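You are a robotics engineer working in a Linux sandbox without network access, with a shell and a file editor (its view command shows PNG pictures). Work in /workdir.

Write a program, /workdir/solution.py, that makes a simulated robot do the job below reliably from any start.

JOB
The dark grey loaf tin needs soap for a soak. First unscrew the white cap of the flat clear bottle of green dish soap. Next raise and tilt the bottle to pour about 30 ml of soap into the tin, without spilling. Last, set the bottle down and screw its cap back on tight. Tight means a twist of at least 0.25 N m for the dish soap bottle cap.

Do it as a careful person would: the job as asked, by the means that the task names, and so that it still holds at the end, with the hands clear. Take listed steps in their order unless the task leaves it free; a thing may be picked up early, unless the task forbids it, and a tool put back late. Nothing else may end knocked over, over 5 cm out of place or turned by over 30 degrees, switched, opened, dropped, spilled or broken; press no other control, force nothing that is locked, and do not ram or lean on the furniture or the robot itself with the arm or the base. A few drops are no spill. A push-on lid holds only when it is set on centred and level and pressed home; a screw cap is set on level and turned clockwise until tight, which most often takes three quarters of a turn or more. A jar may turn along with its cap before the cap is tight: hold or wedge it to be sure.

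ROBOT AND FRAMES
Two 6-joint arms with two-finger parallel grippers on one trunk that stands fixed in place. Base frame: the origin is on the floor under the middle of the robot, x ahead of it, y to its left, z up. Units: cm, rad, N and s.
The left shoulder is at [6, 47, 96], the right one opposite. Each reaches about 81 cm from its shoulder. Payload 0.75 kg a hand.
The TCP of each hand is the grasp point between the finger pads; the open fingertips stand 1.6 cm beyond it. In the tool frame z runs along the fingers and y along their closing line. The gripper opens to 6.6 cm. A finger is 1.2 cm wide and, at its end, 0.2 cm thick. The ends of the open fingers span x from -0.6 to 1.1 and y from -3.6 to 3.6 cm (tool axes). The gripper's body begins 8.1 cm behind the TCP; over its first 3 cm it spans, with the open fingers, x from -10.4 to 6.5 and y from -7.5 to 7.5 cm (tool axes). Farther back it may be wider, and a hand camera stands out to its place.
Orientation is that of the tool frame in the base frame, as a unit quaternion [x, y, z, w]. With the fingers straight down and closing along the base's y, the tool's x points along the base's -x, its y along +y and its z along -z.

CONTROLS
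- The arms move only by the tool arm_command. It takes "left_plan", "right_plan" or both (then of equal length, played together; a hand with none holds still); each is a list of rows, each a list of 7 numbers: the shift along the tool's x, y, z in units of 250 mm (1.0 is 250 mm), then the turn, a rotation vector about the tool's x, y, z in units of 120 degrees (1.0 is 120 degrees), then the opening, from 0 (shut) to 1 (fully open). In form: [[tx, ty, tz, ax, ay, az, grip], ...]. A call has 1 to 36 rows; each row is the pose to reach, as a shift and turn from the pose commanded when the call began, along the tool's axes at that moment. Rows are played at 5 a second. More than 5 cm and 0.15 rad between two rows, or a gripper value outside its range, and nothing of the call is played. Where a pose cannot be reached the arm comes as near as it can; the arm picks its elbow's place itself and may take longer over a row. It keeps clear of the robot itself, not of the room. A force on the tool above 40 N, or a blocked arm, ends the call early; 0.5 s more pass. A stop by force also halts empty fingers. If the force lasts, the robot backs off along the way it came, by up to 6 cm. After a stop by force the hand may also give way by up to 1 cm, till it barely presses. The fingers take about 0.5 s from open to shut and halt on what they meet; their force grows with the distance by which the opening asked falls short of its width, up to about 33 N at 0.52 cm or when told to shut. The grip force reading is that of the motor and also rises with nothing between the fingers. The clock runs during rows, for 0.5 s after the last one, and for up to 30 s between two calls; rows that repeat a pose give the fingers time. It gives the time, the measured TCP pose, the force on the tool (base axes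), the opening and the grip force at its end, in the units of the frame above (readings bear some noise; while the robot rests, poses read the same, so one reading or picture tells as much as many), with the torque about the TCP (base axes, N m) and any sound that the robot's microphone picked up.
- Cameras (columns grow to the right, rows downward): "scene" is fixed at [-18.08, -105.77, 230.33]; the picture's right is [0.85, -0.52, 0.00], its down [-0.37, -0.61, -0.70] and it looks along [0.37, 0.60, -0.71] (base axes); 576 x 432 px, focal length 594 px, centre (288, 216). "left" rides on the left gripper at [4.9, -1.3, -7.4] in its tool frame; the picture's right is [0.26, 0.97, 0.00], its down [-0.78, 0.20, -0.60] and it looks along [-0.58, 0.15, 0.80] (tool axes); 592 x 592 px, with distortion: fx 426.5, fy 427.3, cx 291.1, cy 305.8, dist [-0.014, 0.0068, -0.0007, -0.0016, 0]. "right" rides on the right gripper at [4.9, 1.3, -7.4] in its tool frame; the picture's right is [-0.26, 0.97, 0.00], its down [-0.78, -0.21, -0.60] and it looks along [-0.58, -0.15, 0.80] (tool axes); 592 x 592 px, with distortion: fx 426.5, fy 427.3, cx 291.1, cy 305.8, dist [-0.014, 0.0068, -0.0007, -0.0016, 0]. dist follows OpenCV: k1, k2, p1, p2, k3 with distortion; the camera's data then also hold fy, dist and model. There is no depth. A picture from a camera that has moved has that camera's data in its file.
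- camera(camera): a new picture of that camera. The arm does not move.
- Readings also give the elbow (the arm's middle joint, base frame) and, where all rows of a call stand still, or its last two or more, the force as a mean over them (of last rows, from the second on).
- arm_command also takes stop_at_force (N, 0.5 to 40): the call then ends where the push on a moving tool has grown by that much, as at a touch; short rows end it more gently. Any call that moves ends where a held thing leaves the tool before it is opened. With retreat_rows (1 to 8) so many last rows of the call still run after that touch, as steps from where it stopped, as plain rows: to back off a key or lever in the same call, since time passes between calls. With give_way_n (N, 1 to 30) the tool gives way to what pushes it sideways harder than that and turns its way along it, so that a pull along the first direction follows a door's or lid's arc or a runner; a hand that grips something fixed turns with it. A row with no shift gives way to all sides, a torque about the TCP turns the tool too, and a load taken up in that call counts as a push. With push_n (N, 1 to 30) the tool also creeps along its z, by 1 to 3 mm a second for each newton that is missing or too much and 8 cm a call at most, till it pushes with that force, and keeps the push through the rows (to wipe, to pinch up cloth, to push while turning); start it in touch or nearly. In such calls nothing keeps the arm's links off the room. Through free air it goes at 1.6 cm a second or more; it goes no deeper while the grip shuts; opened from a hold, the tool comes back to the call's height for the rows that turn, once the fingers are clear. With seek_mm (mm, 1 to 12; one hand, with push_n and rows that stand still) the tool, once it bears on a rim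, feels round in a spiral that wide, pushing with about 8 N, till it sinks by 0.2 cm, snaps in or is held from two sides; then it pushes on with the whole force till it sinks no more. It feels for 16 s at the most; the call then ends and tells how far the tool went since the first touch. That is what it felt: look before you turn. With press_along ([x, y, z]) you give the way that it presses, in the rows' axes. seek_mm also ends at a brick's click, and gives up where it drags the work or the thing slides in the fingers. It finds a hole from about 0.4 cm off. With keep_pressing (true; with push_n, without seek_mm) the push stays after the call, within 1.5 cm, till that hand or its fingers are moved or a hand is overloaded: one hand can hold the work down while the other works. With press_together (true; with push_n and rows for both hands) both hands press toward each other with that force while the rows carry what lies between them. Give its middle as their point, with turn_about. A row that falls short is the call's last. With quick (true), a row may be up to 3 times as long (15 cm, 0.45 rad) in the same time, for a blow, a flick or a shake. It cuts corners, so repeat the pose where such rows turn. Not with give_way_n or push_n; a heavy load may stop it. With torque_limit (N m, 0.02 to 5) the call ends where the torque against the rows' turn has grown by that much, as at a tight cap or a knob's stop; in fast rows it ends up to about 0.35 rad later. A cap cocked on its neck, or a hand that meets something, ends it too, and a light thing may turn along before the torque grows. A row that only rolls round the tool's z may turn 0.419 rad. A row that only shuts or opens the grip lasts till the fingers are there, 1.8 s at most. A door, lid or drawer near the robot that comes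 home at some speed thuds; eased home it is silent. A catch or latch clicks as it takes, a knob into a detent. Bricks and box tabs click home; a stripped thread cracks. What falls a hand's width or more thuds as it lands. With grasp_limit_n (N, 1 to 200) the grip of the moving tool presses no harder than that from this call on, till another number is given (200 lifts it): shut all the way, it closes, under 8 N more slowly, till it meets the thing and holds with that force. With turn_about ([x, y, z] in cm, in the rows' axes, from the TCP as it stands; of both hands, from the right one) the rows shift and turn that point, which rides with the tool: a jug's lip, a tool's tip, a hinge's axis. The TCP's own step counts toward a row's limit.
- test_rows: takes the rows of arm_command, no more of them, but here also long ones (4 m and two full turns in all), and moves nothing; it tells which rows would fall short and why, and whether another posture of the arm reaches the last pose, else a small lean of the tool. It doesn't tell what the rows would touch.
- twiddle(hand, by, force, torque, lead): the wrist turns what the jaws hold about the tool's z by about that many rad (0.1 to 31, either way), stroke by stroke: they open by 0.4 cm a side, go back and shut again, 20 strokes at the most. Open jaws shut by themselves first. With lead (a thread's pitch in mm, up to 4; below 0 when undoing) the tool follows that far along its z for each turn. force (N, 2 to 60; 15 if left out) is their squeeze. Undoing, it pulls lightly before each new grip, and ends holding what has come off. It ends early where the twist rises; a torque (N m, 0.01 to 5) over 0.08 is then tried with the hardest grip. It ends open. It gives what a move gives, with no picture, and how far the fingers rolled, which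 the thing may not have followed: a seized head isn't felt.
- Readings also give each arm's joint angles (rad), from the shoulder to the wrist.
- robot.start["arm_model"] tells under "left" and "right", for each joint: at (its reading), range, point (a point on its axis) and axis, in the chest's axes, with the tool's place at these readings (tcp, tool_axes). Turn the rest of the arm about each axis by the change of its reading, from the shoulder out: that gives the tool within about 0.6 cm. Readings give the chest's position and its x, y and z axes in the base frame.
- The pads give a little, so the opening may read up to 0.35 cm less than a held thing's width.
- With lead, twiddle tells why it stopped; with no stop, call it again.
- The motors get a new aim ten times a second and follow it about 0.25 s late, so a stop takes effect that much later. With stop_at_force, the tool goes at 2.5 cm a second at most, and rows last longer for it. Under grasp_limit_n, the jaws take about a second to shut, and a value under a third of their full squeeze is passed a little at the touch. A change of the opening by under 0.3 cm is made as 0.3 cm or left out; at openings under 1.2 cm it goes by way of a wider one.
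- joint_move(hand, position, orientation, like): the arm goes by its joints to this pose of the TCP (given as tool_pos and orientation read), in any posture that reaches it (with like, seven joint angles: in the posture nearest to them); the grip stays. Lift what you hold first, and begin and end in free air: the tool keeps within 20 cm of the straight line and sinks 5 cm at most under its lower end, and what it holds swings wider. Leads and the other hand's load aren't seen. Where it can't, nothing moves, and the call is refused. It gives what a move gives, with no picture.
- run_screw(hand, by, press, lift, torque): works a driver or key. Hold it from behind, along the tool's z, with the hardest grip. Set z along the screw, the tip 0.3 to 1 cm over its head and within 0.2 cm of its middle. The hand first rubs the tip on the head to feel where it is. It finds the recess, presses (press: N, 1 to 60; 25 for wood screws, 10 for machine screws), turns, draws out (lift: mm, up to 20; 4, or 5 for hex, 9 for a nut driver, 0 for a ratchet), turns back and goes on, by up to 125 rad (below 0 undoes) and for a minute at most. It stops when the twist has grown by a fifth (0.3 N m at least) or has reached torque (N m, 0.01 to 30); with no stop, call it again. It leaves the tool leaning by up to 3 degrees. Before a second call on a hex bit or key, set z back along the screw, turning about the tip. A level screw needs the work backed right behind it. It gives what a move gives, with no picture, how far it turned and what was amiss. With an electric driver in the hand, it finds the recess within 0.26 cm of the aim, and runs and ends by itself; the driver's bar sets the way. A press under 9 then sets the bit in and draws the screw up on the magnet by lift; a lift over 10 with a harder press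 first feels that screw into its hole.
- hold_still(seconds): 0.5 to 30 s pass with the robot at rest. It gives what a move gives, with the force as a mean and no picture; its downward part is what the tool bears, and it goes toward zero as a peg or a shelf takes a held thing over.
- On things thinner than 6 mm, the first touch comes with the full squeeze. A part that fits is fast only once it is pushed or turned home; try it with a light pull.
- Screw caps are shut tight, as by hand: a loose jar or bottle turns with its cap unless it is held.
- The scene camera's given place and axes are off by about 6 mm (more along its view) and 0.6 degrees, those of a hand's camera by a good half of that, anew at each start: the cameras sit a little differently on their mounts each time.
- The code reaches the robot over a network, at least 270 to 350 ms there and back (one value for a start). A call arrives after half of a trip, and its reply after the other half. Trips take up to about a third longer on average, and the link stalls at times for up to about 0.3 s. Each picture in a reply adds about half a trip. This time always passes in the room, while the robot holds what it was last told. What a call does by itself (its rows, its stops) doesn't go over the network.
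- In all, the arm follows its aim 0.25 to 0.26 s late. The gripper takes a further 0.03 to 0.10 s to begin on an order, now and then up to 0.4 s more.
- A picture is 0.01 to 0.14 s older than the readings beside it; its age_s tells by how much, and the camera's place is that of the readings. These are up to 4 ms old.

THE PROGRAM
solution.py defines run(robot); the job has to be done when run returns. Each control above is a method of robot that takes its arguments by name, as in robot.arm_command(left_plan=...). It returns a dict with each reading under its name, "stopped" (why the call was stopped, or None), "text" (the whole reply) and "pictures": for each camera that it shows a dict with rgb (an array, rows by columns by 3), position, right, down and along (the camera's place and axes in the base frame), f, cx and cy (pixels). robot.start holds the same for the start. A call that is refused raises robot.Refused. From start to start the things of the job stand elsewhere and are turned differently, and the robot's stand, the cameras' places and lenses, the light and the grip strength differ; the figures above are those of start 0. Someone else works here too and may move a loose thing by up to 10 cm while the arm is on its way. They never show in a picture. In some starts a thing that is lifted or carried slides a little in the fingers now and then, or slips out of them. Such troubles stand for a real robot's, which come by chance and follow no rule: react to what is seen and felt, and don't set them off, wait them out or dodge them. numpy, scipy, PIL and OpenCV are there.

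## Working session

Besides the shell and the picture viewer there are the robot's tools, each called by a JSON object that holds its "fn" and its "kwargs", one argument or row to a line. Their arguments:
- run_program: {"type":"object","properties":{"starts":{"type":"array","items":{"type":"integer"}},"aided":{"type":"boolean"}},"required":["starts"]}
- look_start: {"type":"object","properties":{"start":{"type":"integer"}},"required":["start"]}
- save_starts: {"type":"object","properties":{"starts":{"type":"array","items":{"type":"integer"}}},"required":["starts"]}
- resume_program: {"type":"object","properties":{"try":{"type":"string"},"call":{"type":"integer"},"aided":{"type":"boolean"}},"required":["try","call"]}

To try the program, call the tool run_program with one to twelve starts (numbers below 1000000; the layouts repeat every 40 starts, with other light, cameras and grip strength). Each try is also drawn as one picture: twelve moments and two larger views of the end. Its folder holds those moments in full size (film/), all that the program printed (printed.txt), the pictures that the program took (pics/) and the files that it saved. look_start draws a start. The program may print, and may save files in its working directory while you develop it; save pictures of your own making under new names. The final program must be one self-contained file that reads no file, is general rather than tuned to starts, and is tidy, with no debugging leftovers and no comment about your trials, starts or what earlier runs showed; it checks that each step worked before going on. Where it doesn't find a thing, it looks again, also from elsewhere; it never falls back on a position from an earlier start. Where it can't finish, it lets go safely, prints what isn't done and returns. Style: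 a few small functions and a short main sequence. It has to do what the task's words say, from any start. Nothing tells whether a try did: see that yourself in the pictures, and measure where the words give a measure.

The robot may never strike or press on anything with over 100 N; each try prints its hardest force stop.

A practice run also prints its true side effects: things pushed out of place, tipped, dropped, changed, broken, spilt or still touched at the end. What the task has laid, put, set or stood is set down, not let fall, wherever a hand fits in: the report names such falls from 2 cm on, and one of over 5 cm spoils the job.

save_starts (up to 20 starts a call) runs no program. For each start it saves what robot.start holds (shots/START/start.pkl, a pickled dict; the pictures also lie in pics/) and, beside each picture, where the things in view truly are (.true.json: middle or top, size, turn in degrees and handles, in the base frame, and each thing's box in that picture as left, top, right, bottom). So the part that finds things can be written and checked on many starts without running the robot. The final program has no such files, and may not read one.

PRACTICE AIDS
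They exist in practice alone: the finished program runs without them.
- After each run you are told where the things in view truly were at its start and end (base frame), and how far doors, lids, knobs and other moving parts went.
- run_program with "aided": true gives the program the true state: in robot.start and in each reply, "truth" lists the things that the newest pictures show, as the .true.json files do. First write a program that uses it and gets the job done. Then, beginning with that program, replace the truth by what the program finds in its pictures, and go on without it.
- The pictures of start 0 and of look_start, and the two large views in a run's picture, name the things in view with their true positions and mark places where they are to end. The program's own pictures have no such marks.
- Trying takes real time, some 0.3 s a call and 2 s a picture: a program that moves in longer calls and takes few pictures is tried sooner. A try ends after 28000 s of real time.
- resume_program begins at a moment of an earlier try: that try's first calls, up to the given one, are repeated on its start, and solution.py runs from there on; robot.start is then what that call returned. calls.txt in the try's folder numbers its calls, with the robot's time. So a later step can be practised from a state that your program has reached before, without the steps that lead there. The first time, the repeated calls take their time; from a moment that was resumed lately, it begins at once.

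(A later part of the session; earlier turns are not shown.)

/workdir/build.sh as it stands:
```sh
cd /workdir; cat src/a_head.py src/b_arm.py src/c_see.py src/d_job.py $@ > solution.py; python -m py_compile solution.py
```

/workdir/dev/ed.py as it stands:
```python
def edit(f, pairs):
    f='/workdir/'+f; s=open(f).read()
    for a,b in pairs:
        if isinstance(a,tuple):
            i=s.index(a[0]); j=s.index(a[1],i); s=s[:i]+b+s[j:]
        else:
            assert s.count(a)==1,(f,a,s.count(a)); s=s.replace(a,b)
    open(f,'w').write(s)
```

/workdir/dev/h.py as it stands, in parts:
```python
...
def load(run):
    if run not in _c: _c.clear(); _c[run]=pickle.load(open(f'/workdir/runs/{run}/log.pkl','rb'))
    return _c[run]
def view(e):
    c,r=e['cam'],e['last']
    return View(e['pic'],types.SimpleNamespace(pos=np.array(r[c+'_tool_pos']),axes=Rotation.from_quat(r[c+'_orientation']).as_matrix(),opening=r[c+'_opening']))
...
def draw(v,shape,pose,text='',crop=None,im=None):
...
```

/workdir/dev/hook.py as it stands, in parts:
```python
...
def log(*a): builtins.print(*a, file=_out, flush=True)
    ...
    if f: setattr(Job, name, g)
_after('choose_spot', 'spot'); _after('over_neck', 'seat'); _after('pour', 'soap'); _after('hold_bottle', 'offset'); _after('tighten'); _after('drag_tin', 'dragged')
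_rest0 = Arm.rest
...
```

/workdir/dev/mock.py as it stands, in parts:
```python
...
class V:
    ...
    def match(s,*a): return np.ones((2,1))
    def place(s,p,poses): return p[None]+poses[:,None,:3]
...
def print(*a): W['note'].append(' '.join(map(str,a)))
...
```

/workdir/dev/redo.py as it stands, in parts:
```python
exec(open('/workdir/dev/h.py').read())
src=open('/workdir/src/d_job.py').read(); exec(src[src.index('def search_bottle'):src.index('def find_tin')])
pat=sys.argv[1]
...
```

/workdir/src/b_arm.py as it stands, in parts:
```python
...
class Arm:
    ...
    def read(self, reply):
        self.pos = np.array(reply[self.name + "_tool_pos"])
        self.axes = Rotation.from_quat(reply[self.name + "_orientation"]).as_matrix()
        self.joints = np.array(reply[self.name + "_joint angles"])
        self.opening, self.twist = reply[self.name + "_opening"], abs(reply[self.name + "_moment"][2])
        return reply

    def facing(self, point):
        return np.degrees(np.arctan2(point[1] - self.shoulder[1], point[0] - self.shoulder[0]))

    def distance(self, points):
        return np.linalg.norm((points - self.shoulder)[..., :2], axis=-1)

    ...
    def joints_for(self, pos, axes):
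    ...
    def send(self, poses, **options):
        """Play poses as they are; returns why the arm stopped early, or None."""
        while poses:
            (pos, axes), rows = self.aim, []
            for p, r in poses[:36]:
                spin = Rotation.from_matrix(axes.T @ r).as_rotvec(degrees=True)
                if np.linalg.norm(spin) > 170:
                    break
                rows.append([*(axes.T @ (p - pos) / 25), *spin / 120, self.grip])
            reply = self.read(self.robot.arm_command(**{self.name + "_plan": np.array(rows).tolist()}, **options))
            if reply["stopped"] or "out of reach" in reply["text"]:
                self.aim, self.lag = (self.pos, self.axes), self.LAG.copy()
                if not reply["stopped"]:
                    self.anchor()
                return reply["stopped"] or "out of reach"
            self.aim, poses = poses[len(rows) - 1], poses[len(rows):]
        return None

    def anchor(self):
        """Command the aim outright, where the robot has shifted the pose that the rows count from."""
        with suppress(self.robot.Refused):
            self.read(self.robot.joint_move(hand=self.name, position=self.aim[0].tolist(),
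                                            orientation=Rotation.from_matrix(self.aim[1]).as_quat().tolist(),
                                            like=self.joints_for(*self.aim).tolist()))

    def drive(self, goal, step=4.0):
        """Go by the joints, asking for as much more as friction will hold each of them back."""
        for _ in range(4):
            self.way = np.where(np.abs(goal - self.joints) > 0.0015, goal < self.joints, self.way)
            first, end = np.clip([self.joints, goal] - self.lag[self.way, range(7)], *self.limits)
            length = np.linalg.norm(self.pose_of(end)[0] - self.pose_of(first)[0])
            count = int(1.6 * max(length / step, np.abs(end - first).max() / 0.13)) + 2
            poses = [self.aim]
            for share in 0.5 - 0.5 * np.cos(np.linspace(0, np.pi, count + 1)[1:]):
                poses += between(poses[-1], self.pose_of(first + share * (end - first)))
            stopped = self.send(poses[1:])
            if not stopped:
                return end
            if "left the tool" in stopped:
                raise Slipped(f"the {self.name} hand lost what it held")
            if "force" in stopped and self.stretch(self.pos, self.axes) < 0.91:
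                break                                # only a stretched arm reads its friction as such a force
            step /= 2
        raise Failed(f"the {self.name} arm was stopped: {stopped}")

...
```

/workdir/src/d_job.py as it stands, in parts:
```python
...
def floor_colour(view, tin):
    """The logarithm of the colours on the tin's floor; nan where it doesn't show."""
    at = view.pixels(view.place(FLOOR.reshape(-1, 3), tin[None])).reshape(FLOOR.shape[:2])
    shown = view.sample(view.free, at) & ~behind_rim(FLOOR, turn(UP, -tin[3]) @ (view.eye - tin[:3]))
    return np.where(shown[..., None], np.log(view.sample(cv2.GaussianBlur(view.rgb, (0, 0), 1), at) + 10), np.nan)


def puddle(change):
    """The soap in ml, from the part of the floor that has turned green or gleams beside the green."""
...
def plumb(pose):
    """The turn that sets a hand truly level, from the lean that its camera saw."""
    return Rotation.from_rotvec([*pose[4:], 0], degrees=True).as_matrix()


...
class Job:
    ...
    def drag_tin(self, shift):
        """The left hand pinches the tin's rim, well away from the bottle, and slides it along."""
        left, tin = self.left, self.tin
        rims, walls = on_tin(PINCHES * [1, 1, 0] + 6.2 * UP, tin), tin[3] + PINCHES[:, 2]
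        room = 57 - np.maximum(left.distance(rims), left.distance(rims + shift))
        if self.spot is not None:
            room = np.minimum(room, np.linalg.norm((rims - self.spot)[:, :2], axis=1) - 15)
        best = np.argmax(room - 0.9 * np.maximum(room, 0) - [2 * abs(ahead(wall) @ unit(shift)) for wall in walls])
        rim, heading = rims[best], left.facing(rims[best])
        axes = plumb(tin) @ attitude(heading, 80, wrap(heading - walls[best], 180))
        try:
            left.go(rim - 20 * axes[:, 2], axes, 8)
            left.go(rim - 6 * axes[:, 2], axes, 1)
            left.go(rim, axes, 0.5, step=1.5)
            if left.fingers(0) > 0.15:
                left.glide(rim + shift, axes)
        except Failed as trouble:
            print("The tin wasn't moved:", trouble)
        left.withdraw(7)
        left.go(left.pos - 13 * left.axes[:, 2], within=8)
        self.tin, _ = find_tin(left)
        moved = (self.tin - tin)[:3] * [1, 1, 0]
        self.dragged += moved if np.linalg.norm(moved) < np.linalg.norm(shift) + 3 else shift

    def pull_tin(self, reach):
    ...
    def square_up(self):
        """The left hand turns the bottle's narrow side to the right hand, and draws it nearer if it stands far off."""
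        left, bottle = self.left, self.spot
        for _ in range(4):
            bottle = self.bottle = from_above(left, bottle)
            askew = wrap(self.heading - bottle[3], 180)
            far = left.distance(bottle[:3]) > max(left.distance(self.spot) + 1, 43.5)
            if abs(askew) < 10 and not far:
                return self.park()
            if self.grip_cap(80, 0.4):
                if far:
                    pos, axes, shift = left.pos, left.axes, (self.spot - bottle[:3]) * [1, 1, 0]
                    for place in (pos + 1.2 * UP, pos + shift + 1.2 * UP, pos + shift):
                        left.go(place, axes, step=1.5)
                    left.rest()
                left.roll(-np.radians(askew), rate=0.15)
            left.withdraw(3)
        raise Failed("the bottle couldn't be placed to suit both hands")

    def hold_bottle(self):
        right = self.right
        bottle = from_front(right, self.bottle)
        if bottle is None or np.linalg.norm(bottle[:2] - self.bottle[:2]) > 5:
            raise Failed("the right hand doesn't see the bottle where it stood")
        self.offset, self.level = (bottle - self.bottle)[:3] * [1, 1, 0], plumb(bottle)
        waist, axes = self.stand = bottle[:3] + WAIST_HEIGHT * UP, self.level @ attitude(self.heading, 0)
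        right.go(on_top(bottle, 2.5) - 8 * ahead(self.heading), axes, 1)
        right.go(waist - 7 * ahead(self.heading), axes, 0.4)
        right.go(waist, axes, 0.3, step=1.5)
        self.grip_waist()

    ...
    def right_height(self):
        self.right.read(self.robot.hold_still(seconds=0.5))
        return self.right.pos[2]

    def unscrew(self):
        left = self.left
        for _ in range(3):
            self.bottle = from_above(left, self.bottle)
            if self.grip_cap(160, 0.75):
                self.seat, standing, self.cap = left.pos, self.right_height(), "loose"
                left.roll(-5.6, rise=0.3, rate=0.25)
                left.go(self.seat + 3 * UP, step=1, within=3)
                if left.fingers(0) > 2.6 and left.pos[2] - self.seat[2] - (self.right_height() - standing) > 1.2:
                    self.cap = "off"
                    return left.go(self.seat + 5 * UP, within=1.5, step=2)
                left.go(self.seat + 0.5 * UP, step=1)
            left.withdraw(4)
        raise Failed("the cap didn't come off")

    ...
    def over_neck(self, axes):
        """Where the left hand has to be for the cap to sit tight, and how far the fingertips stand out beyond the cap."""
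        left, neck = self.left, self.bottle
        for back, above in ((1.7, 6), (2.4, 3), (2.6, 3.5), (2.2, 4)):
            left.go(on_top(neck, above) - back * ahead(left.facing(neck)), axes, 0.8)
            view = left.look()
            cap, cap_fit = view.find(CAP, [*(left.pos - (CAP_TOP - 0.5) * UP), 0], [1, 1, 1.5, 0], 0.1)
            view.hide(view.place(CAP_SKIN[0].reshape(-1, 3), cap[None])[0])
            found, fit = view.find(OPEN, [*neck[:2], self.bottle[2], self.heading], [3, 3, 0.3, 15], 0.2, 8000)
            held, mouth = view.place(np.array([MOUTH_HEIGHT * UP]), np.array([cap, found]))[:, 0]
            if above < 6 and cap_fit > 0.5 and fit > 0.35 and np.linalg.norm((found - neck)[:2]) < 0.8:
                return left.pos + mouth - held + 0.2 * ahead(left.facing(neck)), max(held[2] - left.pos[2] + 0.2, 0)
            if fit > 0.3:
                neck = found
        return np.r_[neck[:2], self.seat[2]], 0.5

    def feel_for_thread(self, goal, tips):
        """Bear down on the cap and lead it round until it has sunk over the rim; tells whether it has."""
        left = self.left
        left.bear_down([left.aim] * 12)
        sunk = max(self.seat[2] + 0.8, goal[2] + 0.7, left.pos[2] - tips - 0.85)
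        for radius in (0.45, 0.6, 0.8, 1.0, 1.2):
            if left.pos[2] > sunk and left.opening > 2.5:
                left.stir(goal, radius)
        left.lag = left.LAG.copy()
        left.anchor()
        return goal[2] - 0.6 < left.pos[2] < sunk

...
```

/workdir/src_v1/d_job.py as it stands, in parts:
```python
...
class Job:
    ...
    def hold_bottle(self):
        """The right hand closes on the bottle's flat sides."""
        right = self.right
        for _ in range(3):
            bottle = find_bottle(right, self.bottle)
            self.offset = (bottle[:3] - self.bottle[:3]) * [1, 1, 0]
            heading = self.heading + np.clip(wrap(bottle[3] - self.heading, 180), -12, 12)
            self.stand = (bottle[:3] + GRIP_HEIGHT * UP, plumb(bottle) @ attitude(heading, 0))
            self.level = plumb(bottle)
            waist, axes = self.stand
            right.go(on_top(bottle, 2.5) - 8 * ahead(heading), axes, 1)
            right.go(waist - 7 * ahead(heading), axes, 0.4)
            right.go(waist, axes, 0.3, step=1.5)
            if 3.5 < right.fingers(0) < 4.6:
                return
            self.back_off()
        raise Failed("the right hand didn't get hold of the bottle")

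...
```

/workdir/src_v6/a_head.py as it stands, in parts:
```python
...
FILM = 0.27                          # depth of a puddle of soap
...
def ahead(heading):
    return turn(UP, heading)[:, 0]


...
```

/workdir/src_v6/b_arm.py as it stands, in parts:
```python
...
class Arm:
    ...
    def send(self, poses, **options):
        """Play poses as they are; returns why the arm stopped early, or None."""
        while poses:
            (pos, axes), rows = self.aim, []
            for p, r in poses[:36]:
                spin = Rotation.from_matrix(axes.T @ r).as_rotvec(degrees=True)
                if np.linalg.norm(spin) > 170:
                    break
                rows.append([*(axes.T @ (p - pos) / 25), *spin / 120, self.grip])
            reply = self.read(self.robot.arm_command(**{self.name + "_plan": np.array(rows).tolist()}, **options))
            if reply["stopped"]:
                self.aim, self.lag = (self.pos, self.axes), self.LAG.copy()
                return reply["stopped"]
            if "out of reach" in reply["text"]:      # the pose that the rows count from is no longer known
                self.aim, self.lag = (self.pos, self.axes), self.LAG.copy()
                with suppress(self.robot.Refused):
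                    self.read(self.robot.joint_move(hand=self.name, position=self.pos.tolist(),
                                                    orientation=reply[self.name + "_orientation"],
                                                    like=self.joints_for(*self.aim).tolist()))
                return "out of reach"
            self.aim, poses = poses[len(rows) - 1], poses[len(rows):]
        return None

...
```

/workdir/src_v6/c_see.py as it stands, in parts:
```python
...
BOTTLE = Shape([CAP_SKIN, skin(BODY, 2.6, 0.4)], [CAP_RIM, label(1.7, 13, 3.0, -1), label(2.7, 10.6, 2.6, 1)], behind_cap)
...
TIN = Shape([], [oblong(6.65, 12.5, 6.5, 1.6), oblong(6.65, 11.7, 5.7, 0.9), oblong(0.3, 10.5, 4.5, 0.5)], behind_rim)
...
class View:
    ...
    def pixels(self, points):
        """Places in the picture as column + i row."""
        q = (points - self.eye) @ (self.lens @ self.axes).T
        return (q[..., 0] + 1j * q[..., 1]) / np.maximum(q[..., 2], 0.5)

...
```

```bash
cd /workdir && python - <<'E'
import sys; sys.path.insert(0,'dev')
from ed import edit
edit('src/b_arm.py',[
(('''            if reply["stopped"] or "out of reach"''','''            self.aim, poses = poses[len'''),
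'''            if reply["stopped"]:
                self.aim, self.lag = (self.pos, self.axes), self.LAG.copy()
                return reply["stopped"]
            if "out of reach" in reply["text"]:
                self.anchor()
                return "out of reach"
'''),
(('''    def anchor(self''','''    def drive(self'''),'''    def anchor(self):
        """Command the pose that is read, after the robot has shifted the one that the rows count from."""
        self.aim, self.lag = (self.pos, self.axes), self.LAG.copy()
        with suppress(self.robot.Refused):
            self.read(self.robot.joint_move(hand=self.name, position=self.pos.tolist(),
                                            orientation=Rotation.from_matrix(self.axes).as_quat().tolist(),
                                            like=self.joints_for(*self.aim).tolist()))

'''),
])
edit('src/d_job.py',[
('''        left.lag = left.LAG.copy()
        left.anchor()
        return goal[2] - 0.6 < left.pos[2] < sunk''','''        height = left.pos[2]
        left.anchor()
        return goal[2] - 0.6 < height <= sunk'''),
('''                return left.pos + mouth - held + 0.2 * ahead(left.facing(neck)), max(held[2] - left.pos[2] + 0.2, 0)''',
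'''                return left.pos + (mouth - held) @ plumb(self.bottle) + 0.1 * out, max(held[2] - left.pos[2] + 0.2, 0)'''),
('''        left, neck = self.left, self.bottle
''','''        left, neck, out = self.left, self.bottle, ahead(self.left.facing(self.bottle))
'''),
('back * ahead(left.facing(neck)), axes, 0.8)','back * out, axes, 0.8)'),
])
E
grep -h "FIT TIN" runs/027_*/out.txt | awk '{print $3}' | sort -n | head -8 | tr '\n' ' '; grep -B1 "FIT TIN" runs/027_start70/out.txt | grep -v "^--" | cut -c1-120;  grep -B1 "FIT BOT" runs/027_start55/out.txt | grep -v "^--" | head -8| cut -c1-120; cat > /tmp/a.py <<'E'
import sys; sys.path.insert(0,'dev')
from h import *
ims=[]
L=load('027_start55')
for i in (1,2): e=L[i]; v=view(e); ims.append(draw(v,BOTTLE,e['fits'][-1][1],f'55 {i}'))
L=load('027_start70'); e=min([e for e in L if e.get('fits') and e['fits'][-1][0]=='TIN'],key=lambda e:e['fits'][-1][2]); ims.append(draw(view(e),TIN,e['fits'][-1][1],e['tag']))
cv2.imwrite('/tmp/v.png',np.hstack(ims)[...,::-1])
E
python /tmp/a.py
```

```text
0.56 0.71 0.72 0.72 0.72 0.72 0.73 0.73 3 PIC0 left overview<find_tin<pull_tin
   FIT TIN 0.75 [53.   26.79 90.27  7.64  1.52  2.22] err[ 0.8  -0.01  0.27] yaw3
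17 PIC1 left overview<find_tin<drag_tin<pull_tin
   FIT TIN 0.82 [50.63 22.76 89.43  9.97  3.55  0.57] err[ 0.03 -1.74 -0.57] yaw2
33 PIC5 left overview<find_tin<choose_spot<fetch<open_bottle
   FIT TIN 0.83 [52.09 23.61 89.57  9.93  2.31  2.83] err[ 1.49 -0.89 -0.43] yaw2
119 PIC17 left aim_mouth<pour
   FIT TIN 0.77 [50.55 25.03 89.45  9.77  0.81  1.22] err[-0.05  0.53 -0.55] yaw2
124 PIC18 left aim_mouth<pour
   FIT TIN 0.82 [51.05 24.76 89.89  9.38  1.5   2.24] err[ 0.45  0.26 -0.11] yaw1
222 PIC36 left overview<find_tin<return_tin
   FIT TIN 0.79 [51.54 25.84 90.39  9.48 -0.69  2.19] err[0.94 1.34 0.39] yaw1
238 PIC37 left overview<find_tin<drag_tin<return_tin
   FIT TIN 0.56 [52.53 28.96 90.15 12.1   0.99  1.7 ] err[0.43 0.16 0.05] yaw2
240 PIC38 left overview<find_tin<drag_tin<return_tin
   FIT TIN 0.77 [53.28 28.89 90.13 12.19  0.37  2.54] err[1.18 0.09 0.03] yaw2
6 PIC1 right overview<find_bottle<open_bottle
   FIT BOTTLE 0.39 [57.49 -3.99 89.58 58.3  -1.28 -5.73] err[-2.71 20.01 -0.42] yaw76 MISS
8 PIC2 right overview<find_bottle<open_bottle
   FIT BOTTLE 0.33 [ 58.92  -4.93  90.03 199.63   3.31  -1.94] err[-1.28 19.07  0.03] yaw38 MISS
10 PIC3 right overview<find_bottle<open_bottle
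   FIT BOTTLE 0.63 [ 59.74 -24.26  90.63 158.91  -0.82  -2.54] err[-0.46 -0.26  0.63] yaw-3
12 PIC4 right close_in<from_front<find_bottle<open_bottle
   FIT BOTTLE 0.70 [ 58.23 -22.76  90.94 164.93  -0.96  -3.51] err[-1.97  1.24  0.94] yaw3
```

View /tmp/v.png

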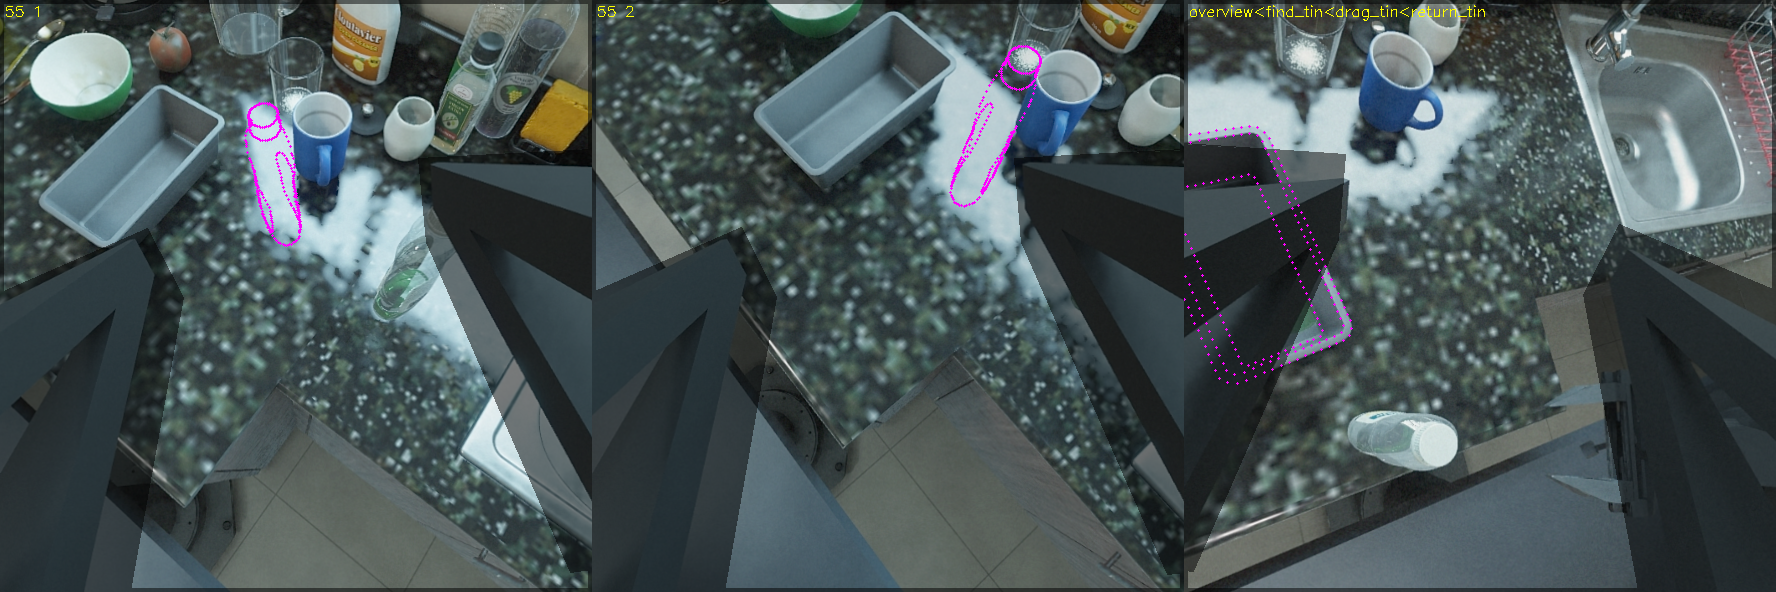

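```bash
cd /workdir && python - <<'E'
import sys; sys.path.insert(0,'dev')
from ed import edit
edit('src/d_job.py',[
('''            print("The tin wasn't moved:", trouble)
''','''            print("The tin wasn't moved:", trouble)
        led = left.pos - rim
'''),
('''        moved = (self.tin - tin)[:3] * [1, 1, 0]
        self.dragged += moved if np.linalg.norm(moved) < np.linalg.norm(shift) + 3 else shift
''','''        self.dragged += min(np.array([led, (self.tin - tin)[:3]]) * [1, 1, 0], key=np.linalg.norm)
'''),
])
E
cat > dev/jumps.py <<'E'
import re,glob,pickle,sys,numpy as np
num=lambda s:np.array([float(x) for x in re.findall(r'-?\d+\.?\d*',s)])
for d in sorted(sum((glob.glob(f'/workdir/runs/{r}') for r in sys.argv[1:]),[])):
    try: L=pickle.load(open(d+'/log.pkl','rb')); T=open(d+'/out.txt').read().split('\n')
    except Exception: continue
    o=[]; p=None
    for e in L:
        t=[x for x in (e.get('r') or {}).get('truth',[]) if x['name']=='loaf tin']
        if not t: continue
        c=np.array(t[0]['centre'])
        if p is not None and np.linalg.norm(c-p)>.3: o.append(f"T{e.get('n')}:{np.linalg.norm(c-p):.1f}{'d' if 'drag' in e.get('tag','') else ''}")
        p=c
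    p=None
    for l in T:
        m=re.match(r'(\d+) (\d+)s (\w) (\S+) \[(.*?)\] o(\S+).*B\[(.*?)\]',l)
        if not m: continue
        B=num(m[7])
        if p is not None and float(m[6])>6 and m[3]=='r' and np.linalg.norm(B-p)>2: o.append(f"B{m[1]}:{np.linalg.norm(B-p):.1f} {m[4][:22]}")
        p=B
    if o: print(d.split('/')[-1],*o[:6])
E
python dev/jumps.py "01[5-9]_*" "02[0-7]_*"
```

```text
019_start17 T13:8.6
019_start30 T14:4.6
019_start39 T41:0.9 B198:25.3 fingers<grip_waist<set
020_start0 T276:4.4 T507:1.6
020_start16 B123:3.6 fingers<withdraw<let_g
020_start17 T15:5.2 T28:2.8 T276:9.7
020_start30 T17:2.8 T243:2.5
020_start37 T15:1.4 B247:2.4 fingers<withdraw<let_g
020_start39 T39:0.5
024_start16 B171:2.0 fingers<withdraw<let_g
024_start17 T18:7.9d T249:8.2d
024_start37 T18:1.7d
024_start38 B255:2.1 fingers<withdraw<let_g
025_start16 B140:20.5 go<withdraw<let_go<giv
026_start39 T39:0.7 T108:1.9 B205:2.4 fingers<withdraw<let_g
027_start57 T15:7.3d T228:7.1d
027_start70 T17:2.8d T238:4.6d
027_start77 T17:1.3d T29:8.9d T82:1.3
```

```bash
cd /workdir && python - <<'E'
import sys; sys.path.insert(0,'dev')
from ed import edit
edit('src/d_job.py',[
('''            far = left.distance(bottle[:3]) > max(left.distance(self.spot) + 1, 43.5)
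''','''            shift = (self.spot - bottle[:3]) * [1, 1, 0]
            far = np.linalg.norm(shift) > 5 or left.distance(bottle[:3]) > max(left.distance(self.spot) + 1, 43.5)
'''),
('''                    pos, axes, shift = left.pos, left.axes, (self.spot - bottle[:3]) * [1, 1, 0]
''','''                    pos, axes = left.pos, left.axes
'''),
('''        self.offset, self.level = (bottle - self.bottle)[:3] * [1, 1, 0], plumb(bottle)
''','''        self.level = plumb(bottle)
'''),
('''                self.seat, standing, self.cap = left.pos, self.right_height(), "loose"
''','''                self.seat, standing, self.cap = left.pos, self.right_height(), "loose"
                self.offset = (self.right.pos - left.pos) * [1, 1, 0]     # how differently the arms read one place
'''),
])
E
sed -i "s/_after('hold_bottle', 'offset')/_after('unscrew', 'offset')/" dev/hook.py
python - <<'E'
import re,glob,numpy as np
num=lambda s:np.array([float(x) for x in re.findall(r'-?\d+\.?\d*',s)])
for d in sorted(glob.glob('/workdir/runs/027_*')):
    T=open(d+'/out.txt').read()
    old=num(re.findall(r'hold_bottle offset=(.*)',T)[0])[:2]; l=num(re.findall(r'fingers<grip_cap<unscrew\S* \[(.*?)\]',T)[0]); r=num(re.findall(r'right_height<unscrew\S* \[(.*?)\]',T)[0])
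    pics=re.findall(r'(\d+) PIC\d+ left (aim_mouth|pour)',T)
    print(d[-2:],old,np.round((r-l)[:2]-old,1),'first',[p[0] for p in pics if p[1]=='aim_mouth'][-1],'last',pics[-1][0],re.findall(r'SOAP (\S+)',T)[-1])
E
sh build.sh dev/e14.py dev/hook.py
```

```text
43 [-0.14 -0.56] [-0.1  0.1] first 104 last 158 30.1
46 [-2.02 -0.11] [0.2 0.1] first 115 last 169 28.1
47 [ 0.61 -1.25] [-0.   0.1] first 121 last 166 29.0
49 [ 0.64 -0.29] [ 0.3 -0.2] first 111 last 159 28.7
51 [ 1.33 -1.48] [ 0.  -0.1] first 115 last 172 28.9
52 [ 1.68 -2.24] [ 0.2 -0.1] first 113 last 155 28.1
55 [-2.23 -0.25] [-0.  -0.1] first 107 last 161 28.4
56 [-2.54 -0.54] [-0.2  0.1] first 141 last 192 28.7
57 [ 1.13 -2.22] [ 0.4 -0.4] first 119 last 161 28.3
70 [-0.15 -1.72] [ 0.3 -0.1] first 124 last 169 29.3
77 [-1.71 -1.54] [ 0.1 -0. ] first 132 last 180 29.8
79 [-1.69  1.12] [-0.9  0.4] first 115 last 169 28.3
```

{"fn": "resume_program", "kwargs": {
  "try": "027_start52",
  "call": 113,
  "aided": true
}}

```text
start 52: the program ran to its end; ended at 359 s after 8 calls; force stops 0; side effects: dish soap tipped; spilled 118 ml or g; dish soap is still touched; dish soap/cap is still touched; something was spilt; picture: runs/030_start52/film.png
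truly, at the start (base frame, cm): dish soap bottle middle [55.4, -12.0, 100.7], turned -22.0 degrees; loaf tin middle [52.7, 21.6, 93.5], turned 174.0 degrees; dish brush middle [32.0, 75.0, 92.0], turned -90.0 degrees; porridge bowl middle [60.5, 38.5, 93.4], turned -90.0 degrees; used fork middle [60.0, 51.0, 91.1], turned -6.0 degrees; mug of coffee middle [59.0, 66.5, 94.7], turned -120.0 degrees; greasy spoon middle [60.0, 56.0, 90.9], turned 3.0 degrees; dish soap bottle cap middle [55.4, -12.0, 110.8], turned -22.0 degrees
truly, at the end (base frame, cm): dish soap bottle middle [45.7, -1.9, 110.1], turned 30.0 degrees; loaf tin middle [52.7, 21.6, 93.5], turned 174.0 degrees; dish soap bottle cap middle [43.1, 33.1, 122.2], turned -7.0 degrees; used mug middle [71.0, 1.5, 94.7], turned -140.0 degrees; porridge bowl middle [60.5, 38.5, 93.4], turned -90.0 degrees; furred glass middle [79.0, 12.0, 94.6], turned -90.0 degrees; used fork middle [60.0, 51.0, 91.1], turned -6.0 degrees; china salt pot middle [82.2, -6.2, 93.7], turned -90.0 degrees; tomato middle [74.4, 34.8, 92.6]; greasy spoon middle [60.0, 56.0, 90.9], turned 3.0 degrees; sink stopper middle [83.5, 1.5, 91.3], turned -90.0 degrees; kettle switch middle [73.3, 48.3, 93.8], turned to 0.0 degrees (shut 0.0, open 14.0)
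truly, parts that move: tap lever turns from 0 (shut) to 26 (open) degrees: 0 at the start, 0 to 0 on the way, 0 at the end; tap spout turns from 0 (shut) to -70 (open) degrees: 0 at the start, 0 to 0 on the way, 0 at the end; tap temperature collar turns from 0 (shut) to 88 (open) degrees: -0 at the start, -0 to -0 on the way, -0 at the end; kettle switch turns from 0 (shut) to 14 (open) degrees: 0 at the start, 0 to 0 on the way, 0 at the end; spray bottle trigger turns from 0 (shut) to 20 (open) degrees: -0 at the start, -0 to -0 on the way, -0 at the end
```

{"fn": "resume_program", "kwargs": {
  "try": "027_start52",
  "call": 155,
  "aided": true
}}

```text
start 52: the program ran to its end; ended at 414 s after 8 calls; force stops 0; side effects: dish soap tipped; spilled 88 ml or g; dish soap is still touched; dish soap/cap is still touched; something was spilt; picture: runs/031_start52/film.png
truly, at the start (base frame, cm): dish soap bottle middle [55.4, -12.0, 100.7], turned -22.0 degrees; loaf tin middle [52.7, 21.6, 93.5], turned 174.0 degrees; dish brush middle [32.0, 75.0, 92.0], turned -90.0 degrees; porridge bowl middle [60.5, 38.5, 93.4], turned -90.0 degrees; used fork middle [60.0, 51.0, 91.1], turned -6.0 degrees; mug of coffee middle [59.0, 66.5, 94.7], turned -120.0 degrees; greasy spoon middle [60.0, 56.0, 90.9], turned 3.0 degrees; dish soap bottle cap middle [55.4, -12.0, 110.8], turned -22.0 degrees
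truly, at the end (base frame, cm): dish soap bottle middle [45.3, -1.1, 109.5], turned 32.0 degrees; loaf tin middle [52.7, 21.6, 93.5], turned 174.0 degrees; dish soap bottle cap middle [43.1, 33.1, 122.3], turned -7.0 degrees; used mug middle [71.0, 1.5, 94.7], turned -140.0 degrees; porridge bowl middle [60.5, 38.5, 93.4], turned -90.0 degrees; furred glass middle [79.0, 12.0, 94.6], turned -90.0 degrees; used fork middle [60.0, 51.0, 91.1], turned -6.0 degrees; china salt pot middle [82.2, -6.2, 93.7], turned -90.0 degrees; tomato middle [74.4, 34.8, 92.6]; sink stopper middle [83.5, 1.5, 91.3], turned -90.0 degrees; greasy spoon middle [60.0, 56.0, 90.9], turned 3.0 degrees; kettle switch middle [73.3, 48.3, 93.8], turned to 0.0 degrees (shut 0.0, open 14.0)
truly, parts that move: spray bottle trigger turns from 0 (shut) to 20 (open) degrees: -0 at the start, -0 to -0 on the way, -0 at the end; kettle switch turns from 0 (shut) to 14 (open) degrees: 0 at the start, 0 to 0 on the way, 0 at the end
```

{"fn": "resume_program", "kwargs": {
  "try": "027_start56",
  "call": 141,
  "aided": true
}}

```text
start 56: the program ran to its end; ended at 372 s after 5 calls; force stops 0; side effects: dish soap tipped; spilled 103 ml or g; dish soap is still touched; dish soap/cap is still touched; something was spilt; picture: runs/032_start56/film.png
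truly, at the start (base frame, cm): dish soap bottle middle [69.1, -11.8, 100.7], turned -27.0 degrees; loaf tin middle [62.3, 14.7, 93.5], turned 73.0 degrees; dish brush middle [42.0, 80.0, 92.0], turned -90.0 degrees
truly, at the end (base frame, cm): dish soap bottle middle [54.9, -12.6, 112.2], turned 16.0 degrees; loaf tin middle [62.3, 14.7, 93.5], turned 73.0 degrees; dish soap bottle cap middle [50.2, 27.5, 121.8], turned -136.0 degrees; used mug middle [81.0, 6.5, 94.7], turned -140.0 degrees; porridge bowl middle [70.5, 43.5, 93.4], turned -90.0 degrees; china salt pot middle [92.2, -1.2, 93.7], turned -90.0 degrees; olive oil bottle cap middle [97.7, -5.8, 105.6], turned -93.0 degrees; top drawer middle [57.5, 18.4, 77.4], slid to 0.0 (shut 0.0, open 42.0)
truly, parts that move: tap spout turns from 0 (shut) to -70 (open) degrees: 0 at the start, 0 to 0 on the way, 0 at the end; tap lever turns from 0 (shut) to 26 (open) degrees: 0 at the start, 0 to 0 on the way, 0 at the end; tap temperature collar turns from 0 (shut) to 88 (open) degrees: -0 at the start, -0 to -0 on the way, -0 at the end; top drawer slides from 0 (shut) to 420 (open) mm: 0 at the start, 0 to 0 on the way, 0 at the end; spray bottle trigger turns from 0 (shut) to 20 (open) degrees: -0 at the start, -0 to -0 on the way, -0 at the end
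Traceback (most recent call last):
  File "solution.py", line 1037, in run
    _run(spy)
    ~~~~^^^^^
  File "solution.py", line 941, in run
    for k in range(2): robot.hold_still(seconds=15)
                       ~~~~~~~~~~~~~~~~^^^^^^^^^^^^
  File "solution.py", line 966, in call
    r = f(**k); s.n += 1; s.note(r)
Refused: the controller broke the call off; the robot may have moved
```

{"fn": "resume_program", "kwargs": {
  "try": "027_start56",
  "call": 192,
  "aided": true
}}

```text
start 56: the program ran to its end; ended at 461 s after 8 calls; force stops 0; side effects: dish soap tipped; spilled 72 ml or g; dish soap is still touched; dish soap/cap is still touched; something was spilt; picture: runs/033_start56/film.png
truly, at the start (base frame, cm): dish soap bottle middle [69.1, -11.8, 100.7], turned -27.0 degrees; loaf tin middle [62.3, 14.7, 93.5], turned 73.0 degrees; dish brush middle [42.0, 80.0, 92.0], turned -90.0 degrees
truly, at the end (base frame, cm): dish soap bottle middle [53.9, -13.2, 109.6], turned 8.0 degrees; loaf tin middle [62.3, 14.7, 93.5], turned 73.0 degrees; dish soap bottle cap middle [50.2, 27.5, 121.8], turned -136.0 degrees; used mug middle [81.0, 6.5, 94.7], turned -140.0 degrees; porridge bowl middle [70.5, 43.5, 93.4], turned -90.0 degrees; china salt pot middle [92.2, -1.2, 93.7], turned -90.0 degrees; olive oil bottle cap middle [97.7, -5.8, 105.6], turned -93.0 degrees; top drawer middle [57.5, 18.4, 77.4], slid to 0.0 (shut 0.0, open 42.0)
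truly, parts that move: top drawer slides from 0 (shut) to 420 (open) mm: 0 at the start, 0 to 0 on the way, 0 at the end; spray bottle trigger turns from 0 (shut) to 20 (open) degrees: -0 at the start, -0 to -0 on the way, -0 at the end
```

{"fn": "resume_program", "kwargs": {
  "try": "027_start43",
  "call": 104,
  "aided": true
}}

```text
start 43: the program ran to its end; ended at 343 s after 8 calls; force stops 0; side effects: dish soap tipped; spilled 103 ml or g; dish soap is still touched; dish soap/cap is still touched; something was spilt; picture: runs/034_start43/film.png
truly, at the start (base frame, cm): dish soap bottle middle [67.7, -16.9, 100.7], turned 115.0 degrees; loaf tin middle [58.3, 18.2, 93.5], turned -7.0 degrees; dish brush middle [37.0, 75.0, 92.0], turned -90.0 degrees; porridge bowl middle [65.5, 38.5, 93.4], turned -90.0 degrees
truly, at the end (base frame, cm): dish soap bottle middle [49.1, -6.3, 109.9], turned 24.0 degrees; loaf tin middle [58.3, 18.2, 93.5], turned -8.0 degrees; dish soap bottle cap middle [48.6, 30.6, 123.0], turned -21.0 degrees; used mug middle [76.0, 1.5, 94.7], turned -140.0 degrees; porridge bowl middle [65.5, 38.5, 93.4], turned -90.0 degrees; top drawer middle [52.5, 13.4, 77.4], slid to 0.0 (shut 0.0, open 42.0); china salt pot middle [87.2, -6.2, 93.7], turned -90.0 degrees; used fork middle [65.0, 51.0, 91.1], turned -6.0 degrees; furred glass middle [84.0, 12.0, 94.6], turned -90.0 degrees; tomato middle [79.4, 34.8, 92.6]
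truly, parts that move: tap spout turns from 0 (shut) to -70 (open) degrees: 0 at the start, 0 to 0 on the way, 0 at the end; tap lever turns from 0 (shut) to 26 (open) degrees: 0 at the start, 0 to 0 on the way, 0 at the end; tap temperature collar turns from 0 (shut) to 88 (open) degrees: -0 at the start, -0 to -0 on the way, -0 at the end; top drawer slides from 0 (shut) to 420 (open) mm: 0 at the start, 0 to 0 on the way, 0 at the end; kettle switch turns from 0 (shut) to 14 (open) degrees: 0 at the start, 0 to 0 on the way, 0 at the end; spray bottle trigger turns from 0 (shut) to 20 (open) degrees: -0 at the start, -0 to -0 on the way, -0 at the end
```

{"fn": "resume_program", "kwargs": {
  "try": "027_start43",
  "call": 158,
  "aided": true
}}

```text
start 43: the program ran to its end; ended at 414 s after 8 calls; force stops 0; side effects: dish soap tipped; spilled 66 ml or g; dish soap is still touched; dish soap/cap is still touched; something was spilt; picture: runs/035_start43/film.png
truly, at the start (base frame, cm): dish soap bottle middle [67.7, -16.9, 100.7], turned 115.0 degrees; loaf tin middle [58.3, 18.2, 93.5], turned -7.0 degrees; dish brush middle [37.0, 75.0, 92.0], turned -90.0 degrees; porridge bowl middle [65.5, 38.5, 93.4], turned -90.0 degrees
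truly, at the end (base frame, cm): dish soap bottle middle [49.2, -6.4, 109.5], turned 24.0 degrees; loaf tin middle [58.3, 18.2, 93.5], turned -7.0 degrees; dish soap bottle cap middle [48.6, 30.6, 123.0], turned -21.0 degrees; used mug middle [76.0, 1.5, 94.7], turned -140.0 degrees; porridge bowl middle [65.5, 38.5, 93.4], turned -90.0 degrees; top drawer middle [52.5, 13.4, 77.4], slid to 0.0 (shut 0.0, open 42.0); china salt pot middle [87.2, -6.2, 93.7], turned -90.0 degrees; furred glass middle [84.0, 12.0, 94.6], turned -90.0 degrees; used fork middle [65.0, 51.0, 91.1], turned -6.0 degrees; tomato middle [79.4, 34.8, 92.6]
truly, parts that move: top drawer slides from 0 (shut) to 420 (open) mm: 0 at the start, 0 to 0 on the way, 0 at the end; spray bottle trigger turns from 0 (shut) to 20 (open) degrees: -0 at the start, -0 to -0 on the way, -0 at the end
```

```bash
cd /workdir && cat > dev/v3.py <<'E'
import sys; sys.path.insert(0,'dev')
from h import *
exec(open('/workdir/src/d_job.py').read())
rows=[]
for run in sys.argv[1:]:
    L=load(run); first=[e for e in L if e['tag'].startswith('aim_mouth')][-1]; tin=first['fits'][-1][1]; P=[e for e in L if e['tag']=='pour']
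    f0=floor_colour(view(first),tin); ims=[]
    G=np.mgrid[-12.5:12.5:.07,-6.5:6.5:.07,.4:1].T[0]
    for e in (P[-7],P[-5],P[-3],P[-1]):
        v=view(e); at=v.pixels(v.place(G.reshape(-1,3),tin[None])).reshape(G.shape[:2])
        im=cv2.remap(v.rgb,at.real.astype('f4'),at.imag.astype('f4'),cv2.INTER_CUBIC); im=(255*np.clip(im/200,0,1)**.8).astype('u1')
        cv2.putText(im,f"{run[4:]} {puddle(floor_colour(v,tin)-f0):.1f}",(4,14),0,.5,(255,255,0),1); ims.append(im)
    rows.append(np.hstack(ims))
cv2.imwrite('/tmp/v.png',np.vstack(rows)[...,::-1])
E
python dev/v3.py 027_start43 027_start52 027_start56 027_start49 027_start79
```

```text
(no output)
```

View /tmp/v.png

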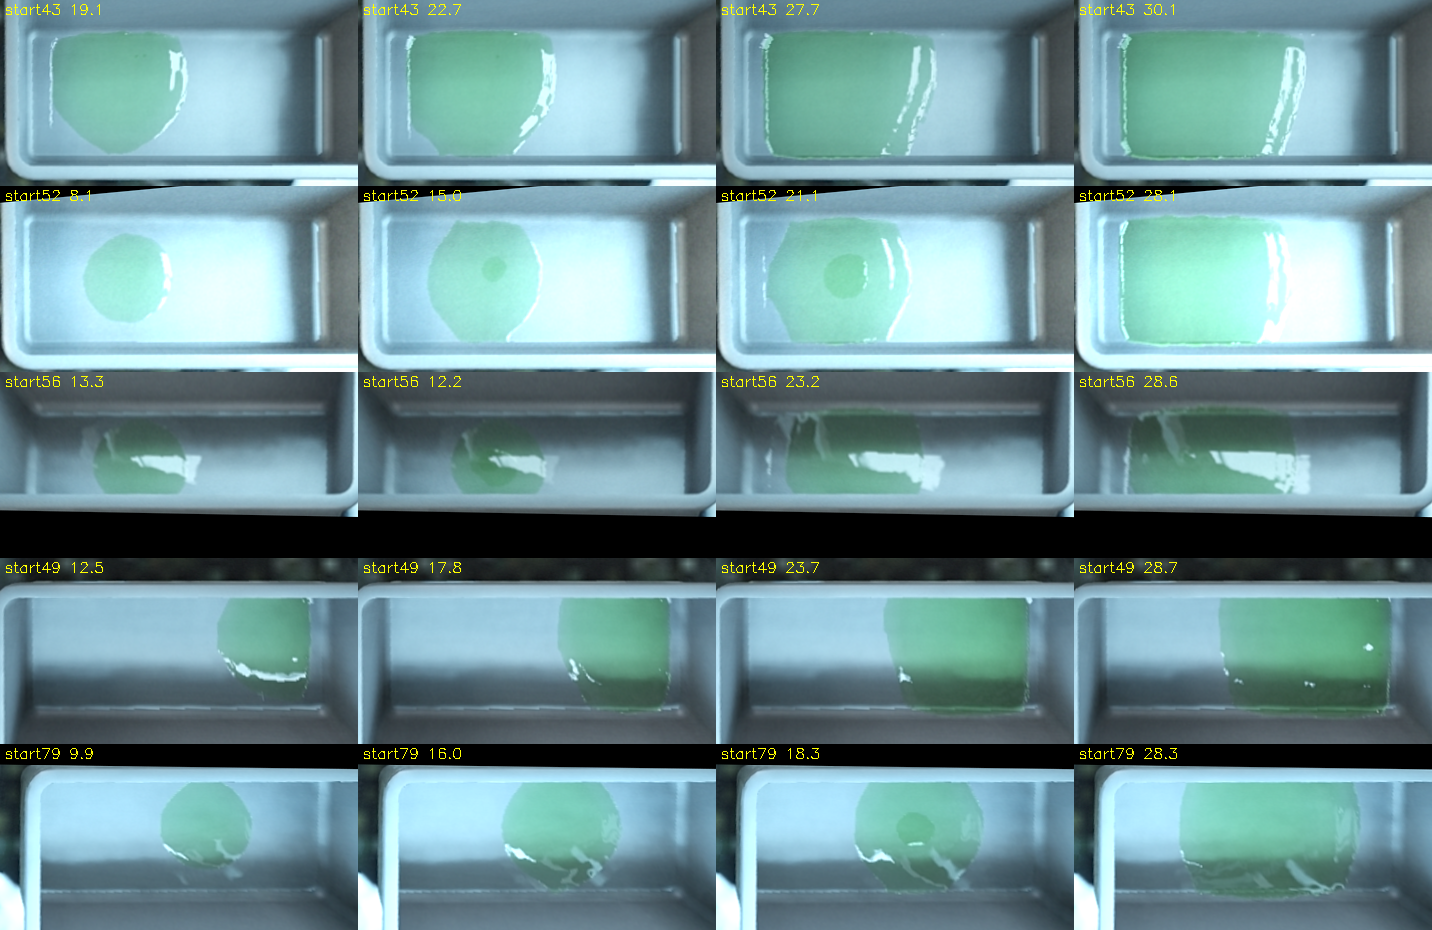

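```bash
cd /workdir && cat > dev/v4.py <<'E'
import sys; sys.path.insert(0,'dev')
from h import *
exec(open('/workdir/src/d_job.py').read())
for run in sys.argv[1:]:
    L=load(run); first=[e for e in L if e['tag'].startswith('aim_mouth')][-1]; tin=first['fits'][-1][1]; P=[e for e in L if e['tag']=='pour']
    f0=floor_colour(view(first),tin); o=[]
    for e in P:
        c=floor_colour(view(e),tin)-f0; v=puddle(c)
        if v<.5: continue
        g=c@[-.5,1,-.5]; m=ndimage.binary_erosion(g>.06,iterations=2)
        o.append(f"{v/FILM:.0f}:{100*np.median(g[m]):.0f}")
    print(run[4:],*o,'rgb',np.median(c[m],0)-np.nanmedian(c[g<.03],0),'floor',np.exp(np.nanmedian(f0,(0,1))).round())
E
python dev/v4.py $(cd runs; ls -d 027_*) 026_start18
```

```text
start43 29:18 29:18 54:22 71:21 69:21 84:24 97:23 102:24 104:25 112:26 rgb [-0.38 -0.11 -0.36] floor [117. 157. 173.]
start46 8:16 25:18 33:19 45:21 64:19 65:19 76:23 86:23 95:23 104:24 rgb [-0.34 -0.1  -0.33] floor [ 84. 112. 125.]
start47 7:15 25:20 39:21 52:20 62:22 88:23 95:22 108:22 rgb [-0.31 -0.08 -0.3 ] floor [137. 178. 196.]
start49 17:19 36:24 46:25 57:25 66:26 76:27 88:28 96:29 106:30 rgb [-0.42 -0.13 -0.45] floor [ 93. 126. 141.]
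start51 18:16 33:19 43:20 57:20 68:21 84:21 85:21 91:24 99:26 103:27 107:28 rgb [-0.4  -0.11 -0.39] floor [122. 156. 168.]
start52 15:17 30:17 55:17 56:17 77:20 78:20 92:23 104:24 rgb [-0.35 -0.1  -0.33] floor [156. 206. 227.]
start55 11:15 38:20 39:20 47:21 60:20 78:20 83:21 95:22 104:22 rgb [-0.33 -0.1  -0.3 ] floor [115. 153. 167.]
start56 7:16 9:24 49:19 45:19 45:20 79:19 86:18 91:19 106:20 rgb [-0.21 -0.04 -0.28] floor [ 76.  95. 103.]
start57 38:20 56:21 55:21 72:23 82:23 89:25 97:26 105:30 rgb [-0.43 -0.13 -0.44] floor [123. 157. 167.]
start70 17:17 34:20 46:21 67:21 86:21 86:21 98:23 109:24 rgb [-0.35 -0.11 -0.36] floor [105. 133. 144.]
start77 26:20 41:21 62:20 72:20 77:22 89:24 111:24 rgb [-0.35 -0.11 -0.35] floor [108. 142. 154.]
start79 6:15 20:21 37:19 34:19 59:22 68:22 68:22 90:24 105:23 rgb [-0.3  -0.09 -0.32] floor [ 93. 133. 152.]
start18 16:18 30:19 54:19 54:19 78:22 76:22 89:23 102:25 rgb [-0.36 -0.11 -0.36] floor [122. 162. 182.]
```

{"fn": "resume_program", "kwargs": {
  "try": "027_start49",
  "call": 111,
  "aided": true
}}

```text
start 49: the program ran to its end; ended at 357 s after 8 calls; force stops 0; side effects: dish soap tipped; spilled 110 ml or g; dish soap is still touched; dish soap/cap is still touched; something was spilt; picture: runs/036_start49/film.png
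truly, at the start (base frame, cm): dish soap bottle middle [51.4, -2.8, 100.7], turned 35.0 degrees; loaf tin middle [52.0, 27.0, 93.5], turned -90.0 degrees; porridge bowl middle [60.5, 48.5, 93.4], turned -90.0 degrees; dish brush middle [32.0, 85.0, 92.0], turned -90.0 degrees; used fork middle [60.0, 61.0, 91.1], turned -6.0 degrees
truly, at the end (base frame, cm): dish soap bottle middle [46.5, -4.3, 110.2], turned 27.0 degrees; loaf tin middle [52.0, 27.0, 93.5], turned -90.0 degrees; dish soap bottle cap middle [42.4, 34.6, 124.2], turned -94.0 degrees; used mug middle [71.0, 11.5, 94.7], turned -140.0 degrees; porridge bowl middle [60.5, 48.5, 93.4], turned -90.0 degrees; top drawer middle [47.5, 23.4, 77.4], slid to 0.0 (shut 0.0, open 42.0); furred glass middle [79.0, 22.0, 94.6], turned -90.0 degrees
truly, parts that move: tap lever turns from 0 (shut) to 26 (open) degrees: 0 at the start, 0 to 0 on the way, 0 at the end; top drawer slides from 0 (shut) to 420 (open) mm: 0 at the start, 0 to 0 on the way, 0 at the end; spray bottle trigger turns from 0 (shut) to 20 (open) degrees: -0 at the start, -0 to -0 on the way, -0 at the end
```

{"fn": "resume_program", "kwargs": {
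  "try": "027_start49",
  "call": 159,
  "aided": true
}}

```text
start 49: the program ran to its end; ended at 424 s after 8 calls; force stops 0; side effects: dish soap tipped; spilled 68 ml or g; dish soap is still touched; dish soap/cap is still touched; something was spilt; picture: runs/037_start49/film.png
truly, at the start (base frame, cm): dish soap bottle middle [51.4, -2.8, 100.7], turned 35.0 degrees; loaf tin middle [52.0, 27.0, 93.5], turned -90.0 degrees; porridge bowl middle [60.5, 48.5, 93.4], turned -90.0 degrees; dish brush middle [32.0, 85.0, 92.0], turned -90.0 degrees; used fork middle [60.0, 61.0, 91.1], turned -6.0 degrees
truly, at the end (base frame, cm): dish soap bottle middle [46.5, -4.1, 110.2], turned 27.0 degrees; loaf tin middle [52.0, 27.0, 93.5], turned -90.0 degrees; dish soap bottle cap middle [42.4, 34.6, 124.2], turned -94.0 degrees; used mug middle [71.0, 11.5, 94.7], turned -140.0 degrees; porridge bowl middle [60.5, 48.5, 93.4], turned -90.0 degrees; top drawer middle [47.5, 23.4, 77.4], slid to 0.0 (shut 0.0, open 42.0); furred glass middle [79.0, 22.0, 94.6], turned -90.0 degrees; sink stopper middle [83.5, 11.5, 91.3], turned -90.0 degrees
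truly, parts that move: top drawer slides from 0 (shut) to 420 (open) mm: 0 at the start, 0 to 0 on the way, 0 at the end; spray bottle trigger turns from 0 (shut) to 20 (open) degrees: -0 at the start, -0 to -0 on the way, -0 at the end
```

{"fn": "resume_program", "kwargs": {
  "try": "027_start57",
  "call": 119,
  "aided": true
}}

```text
start 57: the program ran to its end; ended at 371 s after 8 calls; force stops 0; side effects: dish soap tipped; spilled 119 ml or g; loaf tin was pushed out of place; dish soap is still touched; dish soap/cap is still touched; something was spilt; picture: runs/038_start57/film.png
truly, at the start (base frame, cm): dish soap bottle middle [55.1, -4.9, 100.7], turned -15.0 degrees; loaf tin middle [67.1, 22.0, 93.5], turned -3.0 degrees; dish brush middle [42.0, 80.0, 92.0], turned -90.0 degrees
truly, at the end (base frame, cm): dish soap bottle middle [52.5, -8.4, 109.4], turned 24.0 degrees; loaf tin middle [61.8, 17.0, 93.5], turned 0.0 degrees; dish soap bottle cap middle [50.6, 29.0, 122.4], turned -22.0 degrees; used mug middle [81.0, 6.5, 94.7], turned -140.0 degrees; porridge bowl middle [70.5, 43.5, 93.4], turned -90.0 degrees
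truly, parts that move: top drawer slides from 0 (shut) to 420 (open) mm: 0 at the start, 0 to 0 on the way, 0 at the end; second drawer slides from 0 (shut) to 420 (open) mm: 0 at the start, 0 to 0 on the way, 0 at the end; kettle switch turns from 0 (shut) to 14 (open) degrees: 0 at the start, 0 to 0 on the way, 0 at the end
```

{"fn": "resume_program", "kwargs": {
  "try": "027_start57",
  "call": 161,
  "aided": true
}}

```text
start 57: the program ran to its end; ended at 427 s after 8 calls; force stops 0; side effects: dish soap tipped; spilled 80 ml or g; loaf tin was pushed out of place; dish soap is still touched; dish soap/cap is still touched; something was spilt; picture: runs/039_start57/film.png
truly, at the start (base frame, cm): dish soap bottle middle [55.1, -4.9, 100.7], turned -15.0 degrees; loaf tin middle [67.1, 22.0, 93.5], turned -3.0 degrees; dish brush middle [42.0, 80.0, 92.0], turned -90.0 degrees
truly, at the end (base frame, cm): dish soap bottle middle [52.7, -8.5, 108.8], turned 24.0 degrees; loaf tin middle [61.8, 17.0, 93.5], turned 0.0 degrees; dish soap bottle cap middle [50.6, 29.0, 122.4], turned -22.0 degrees; used mug middle [81.0, 6.5, 94.7], turned -140.0 degrees; porridge bowl middle [70.5, 43.5, 93.4], turned -90.0 degrees; china salt pot middle [92.2, -1.2, 93.7], turned -90.0 degrees
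truly, parts that move: spray bottle trigger turns from 0 (shut) to 20 (open) degrees: -0 at the start, -0 to -0 on the way, -0 at the end
```

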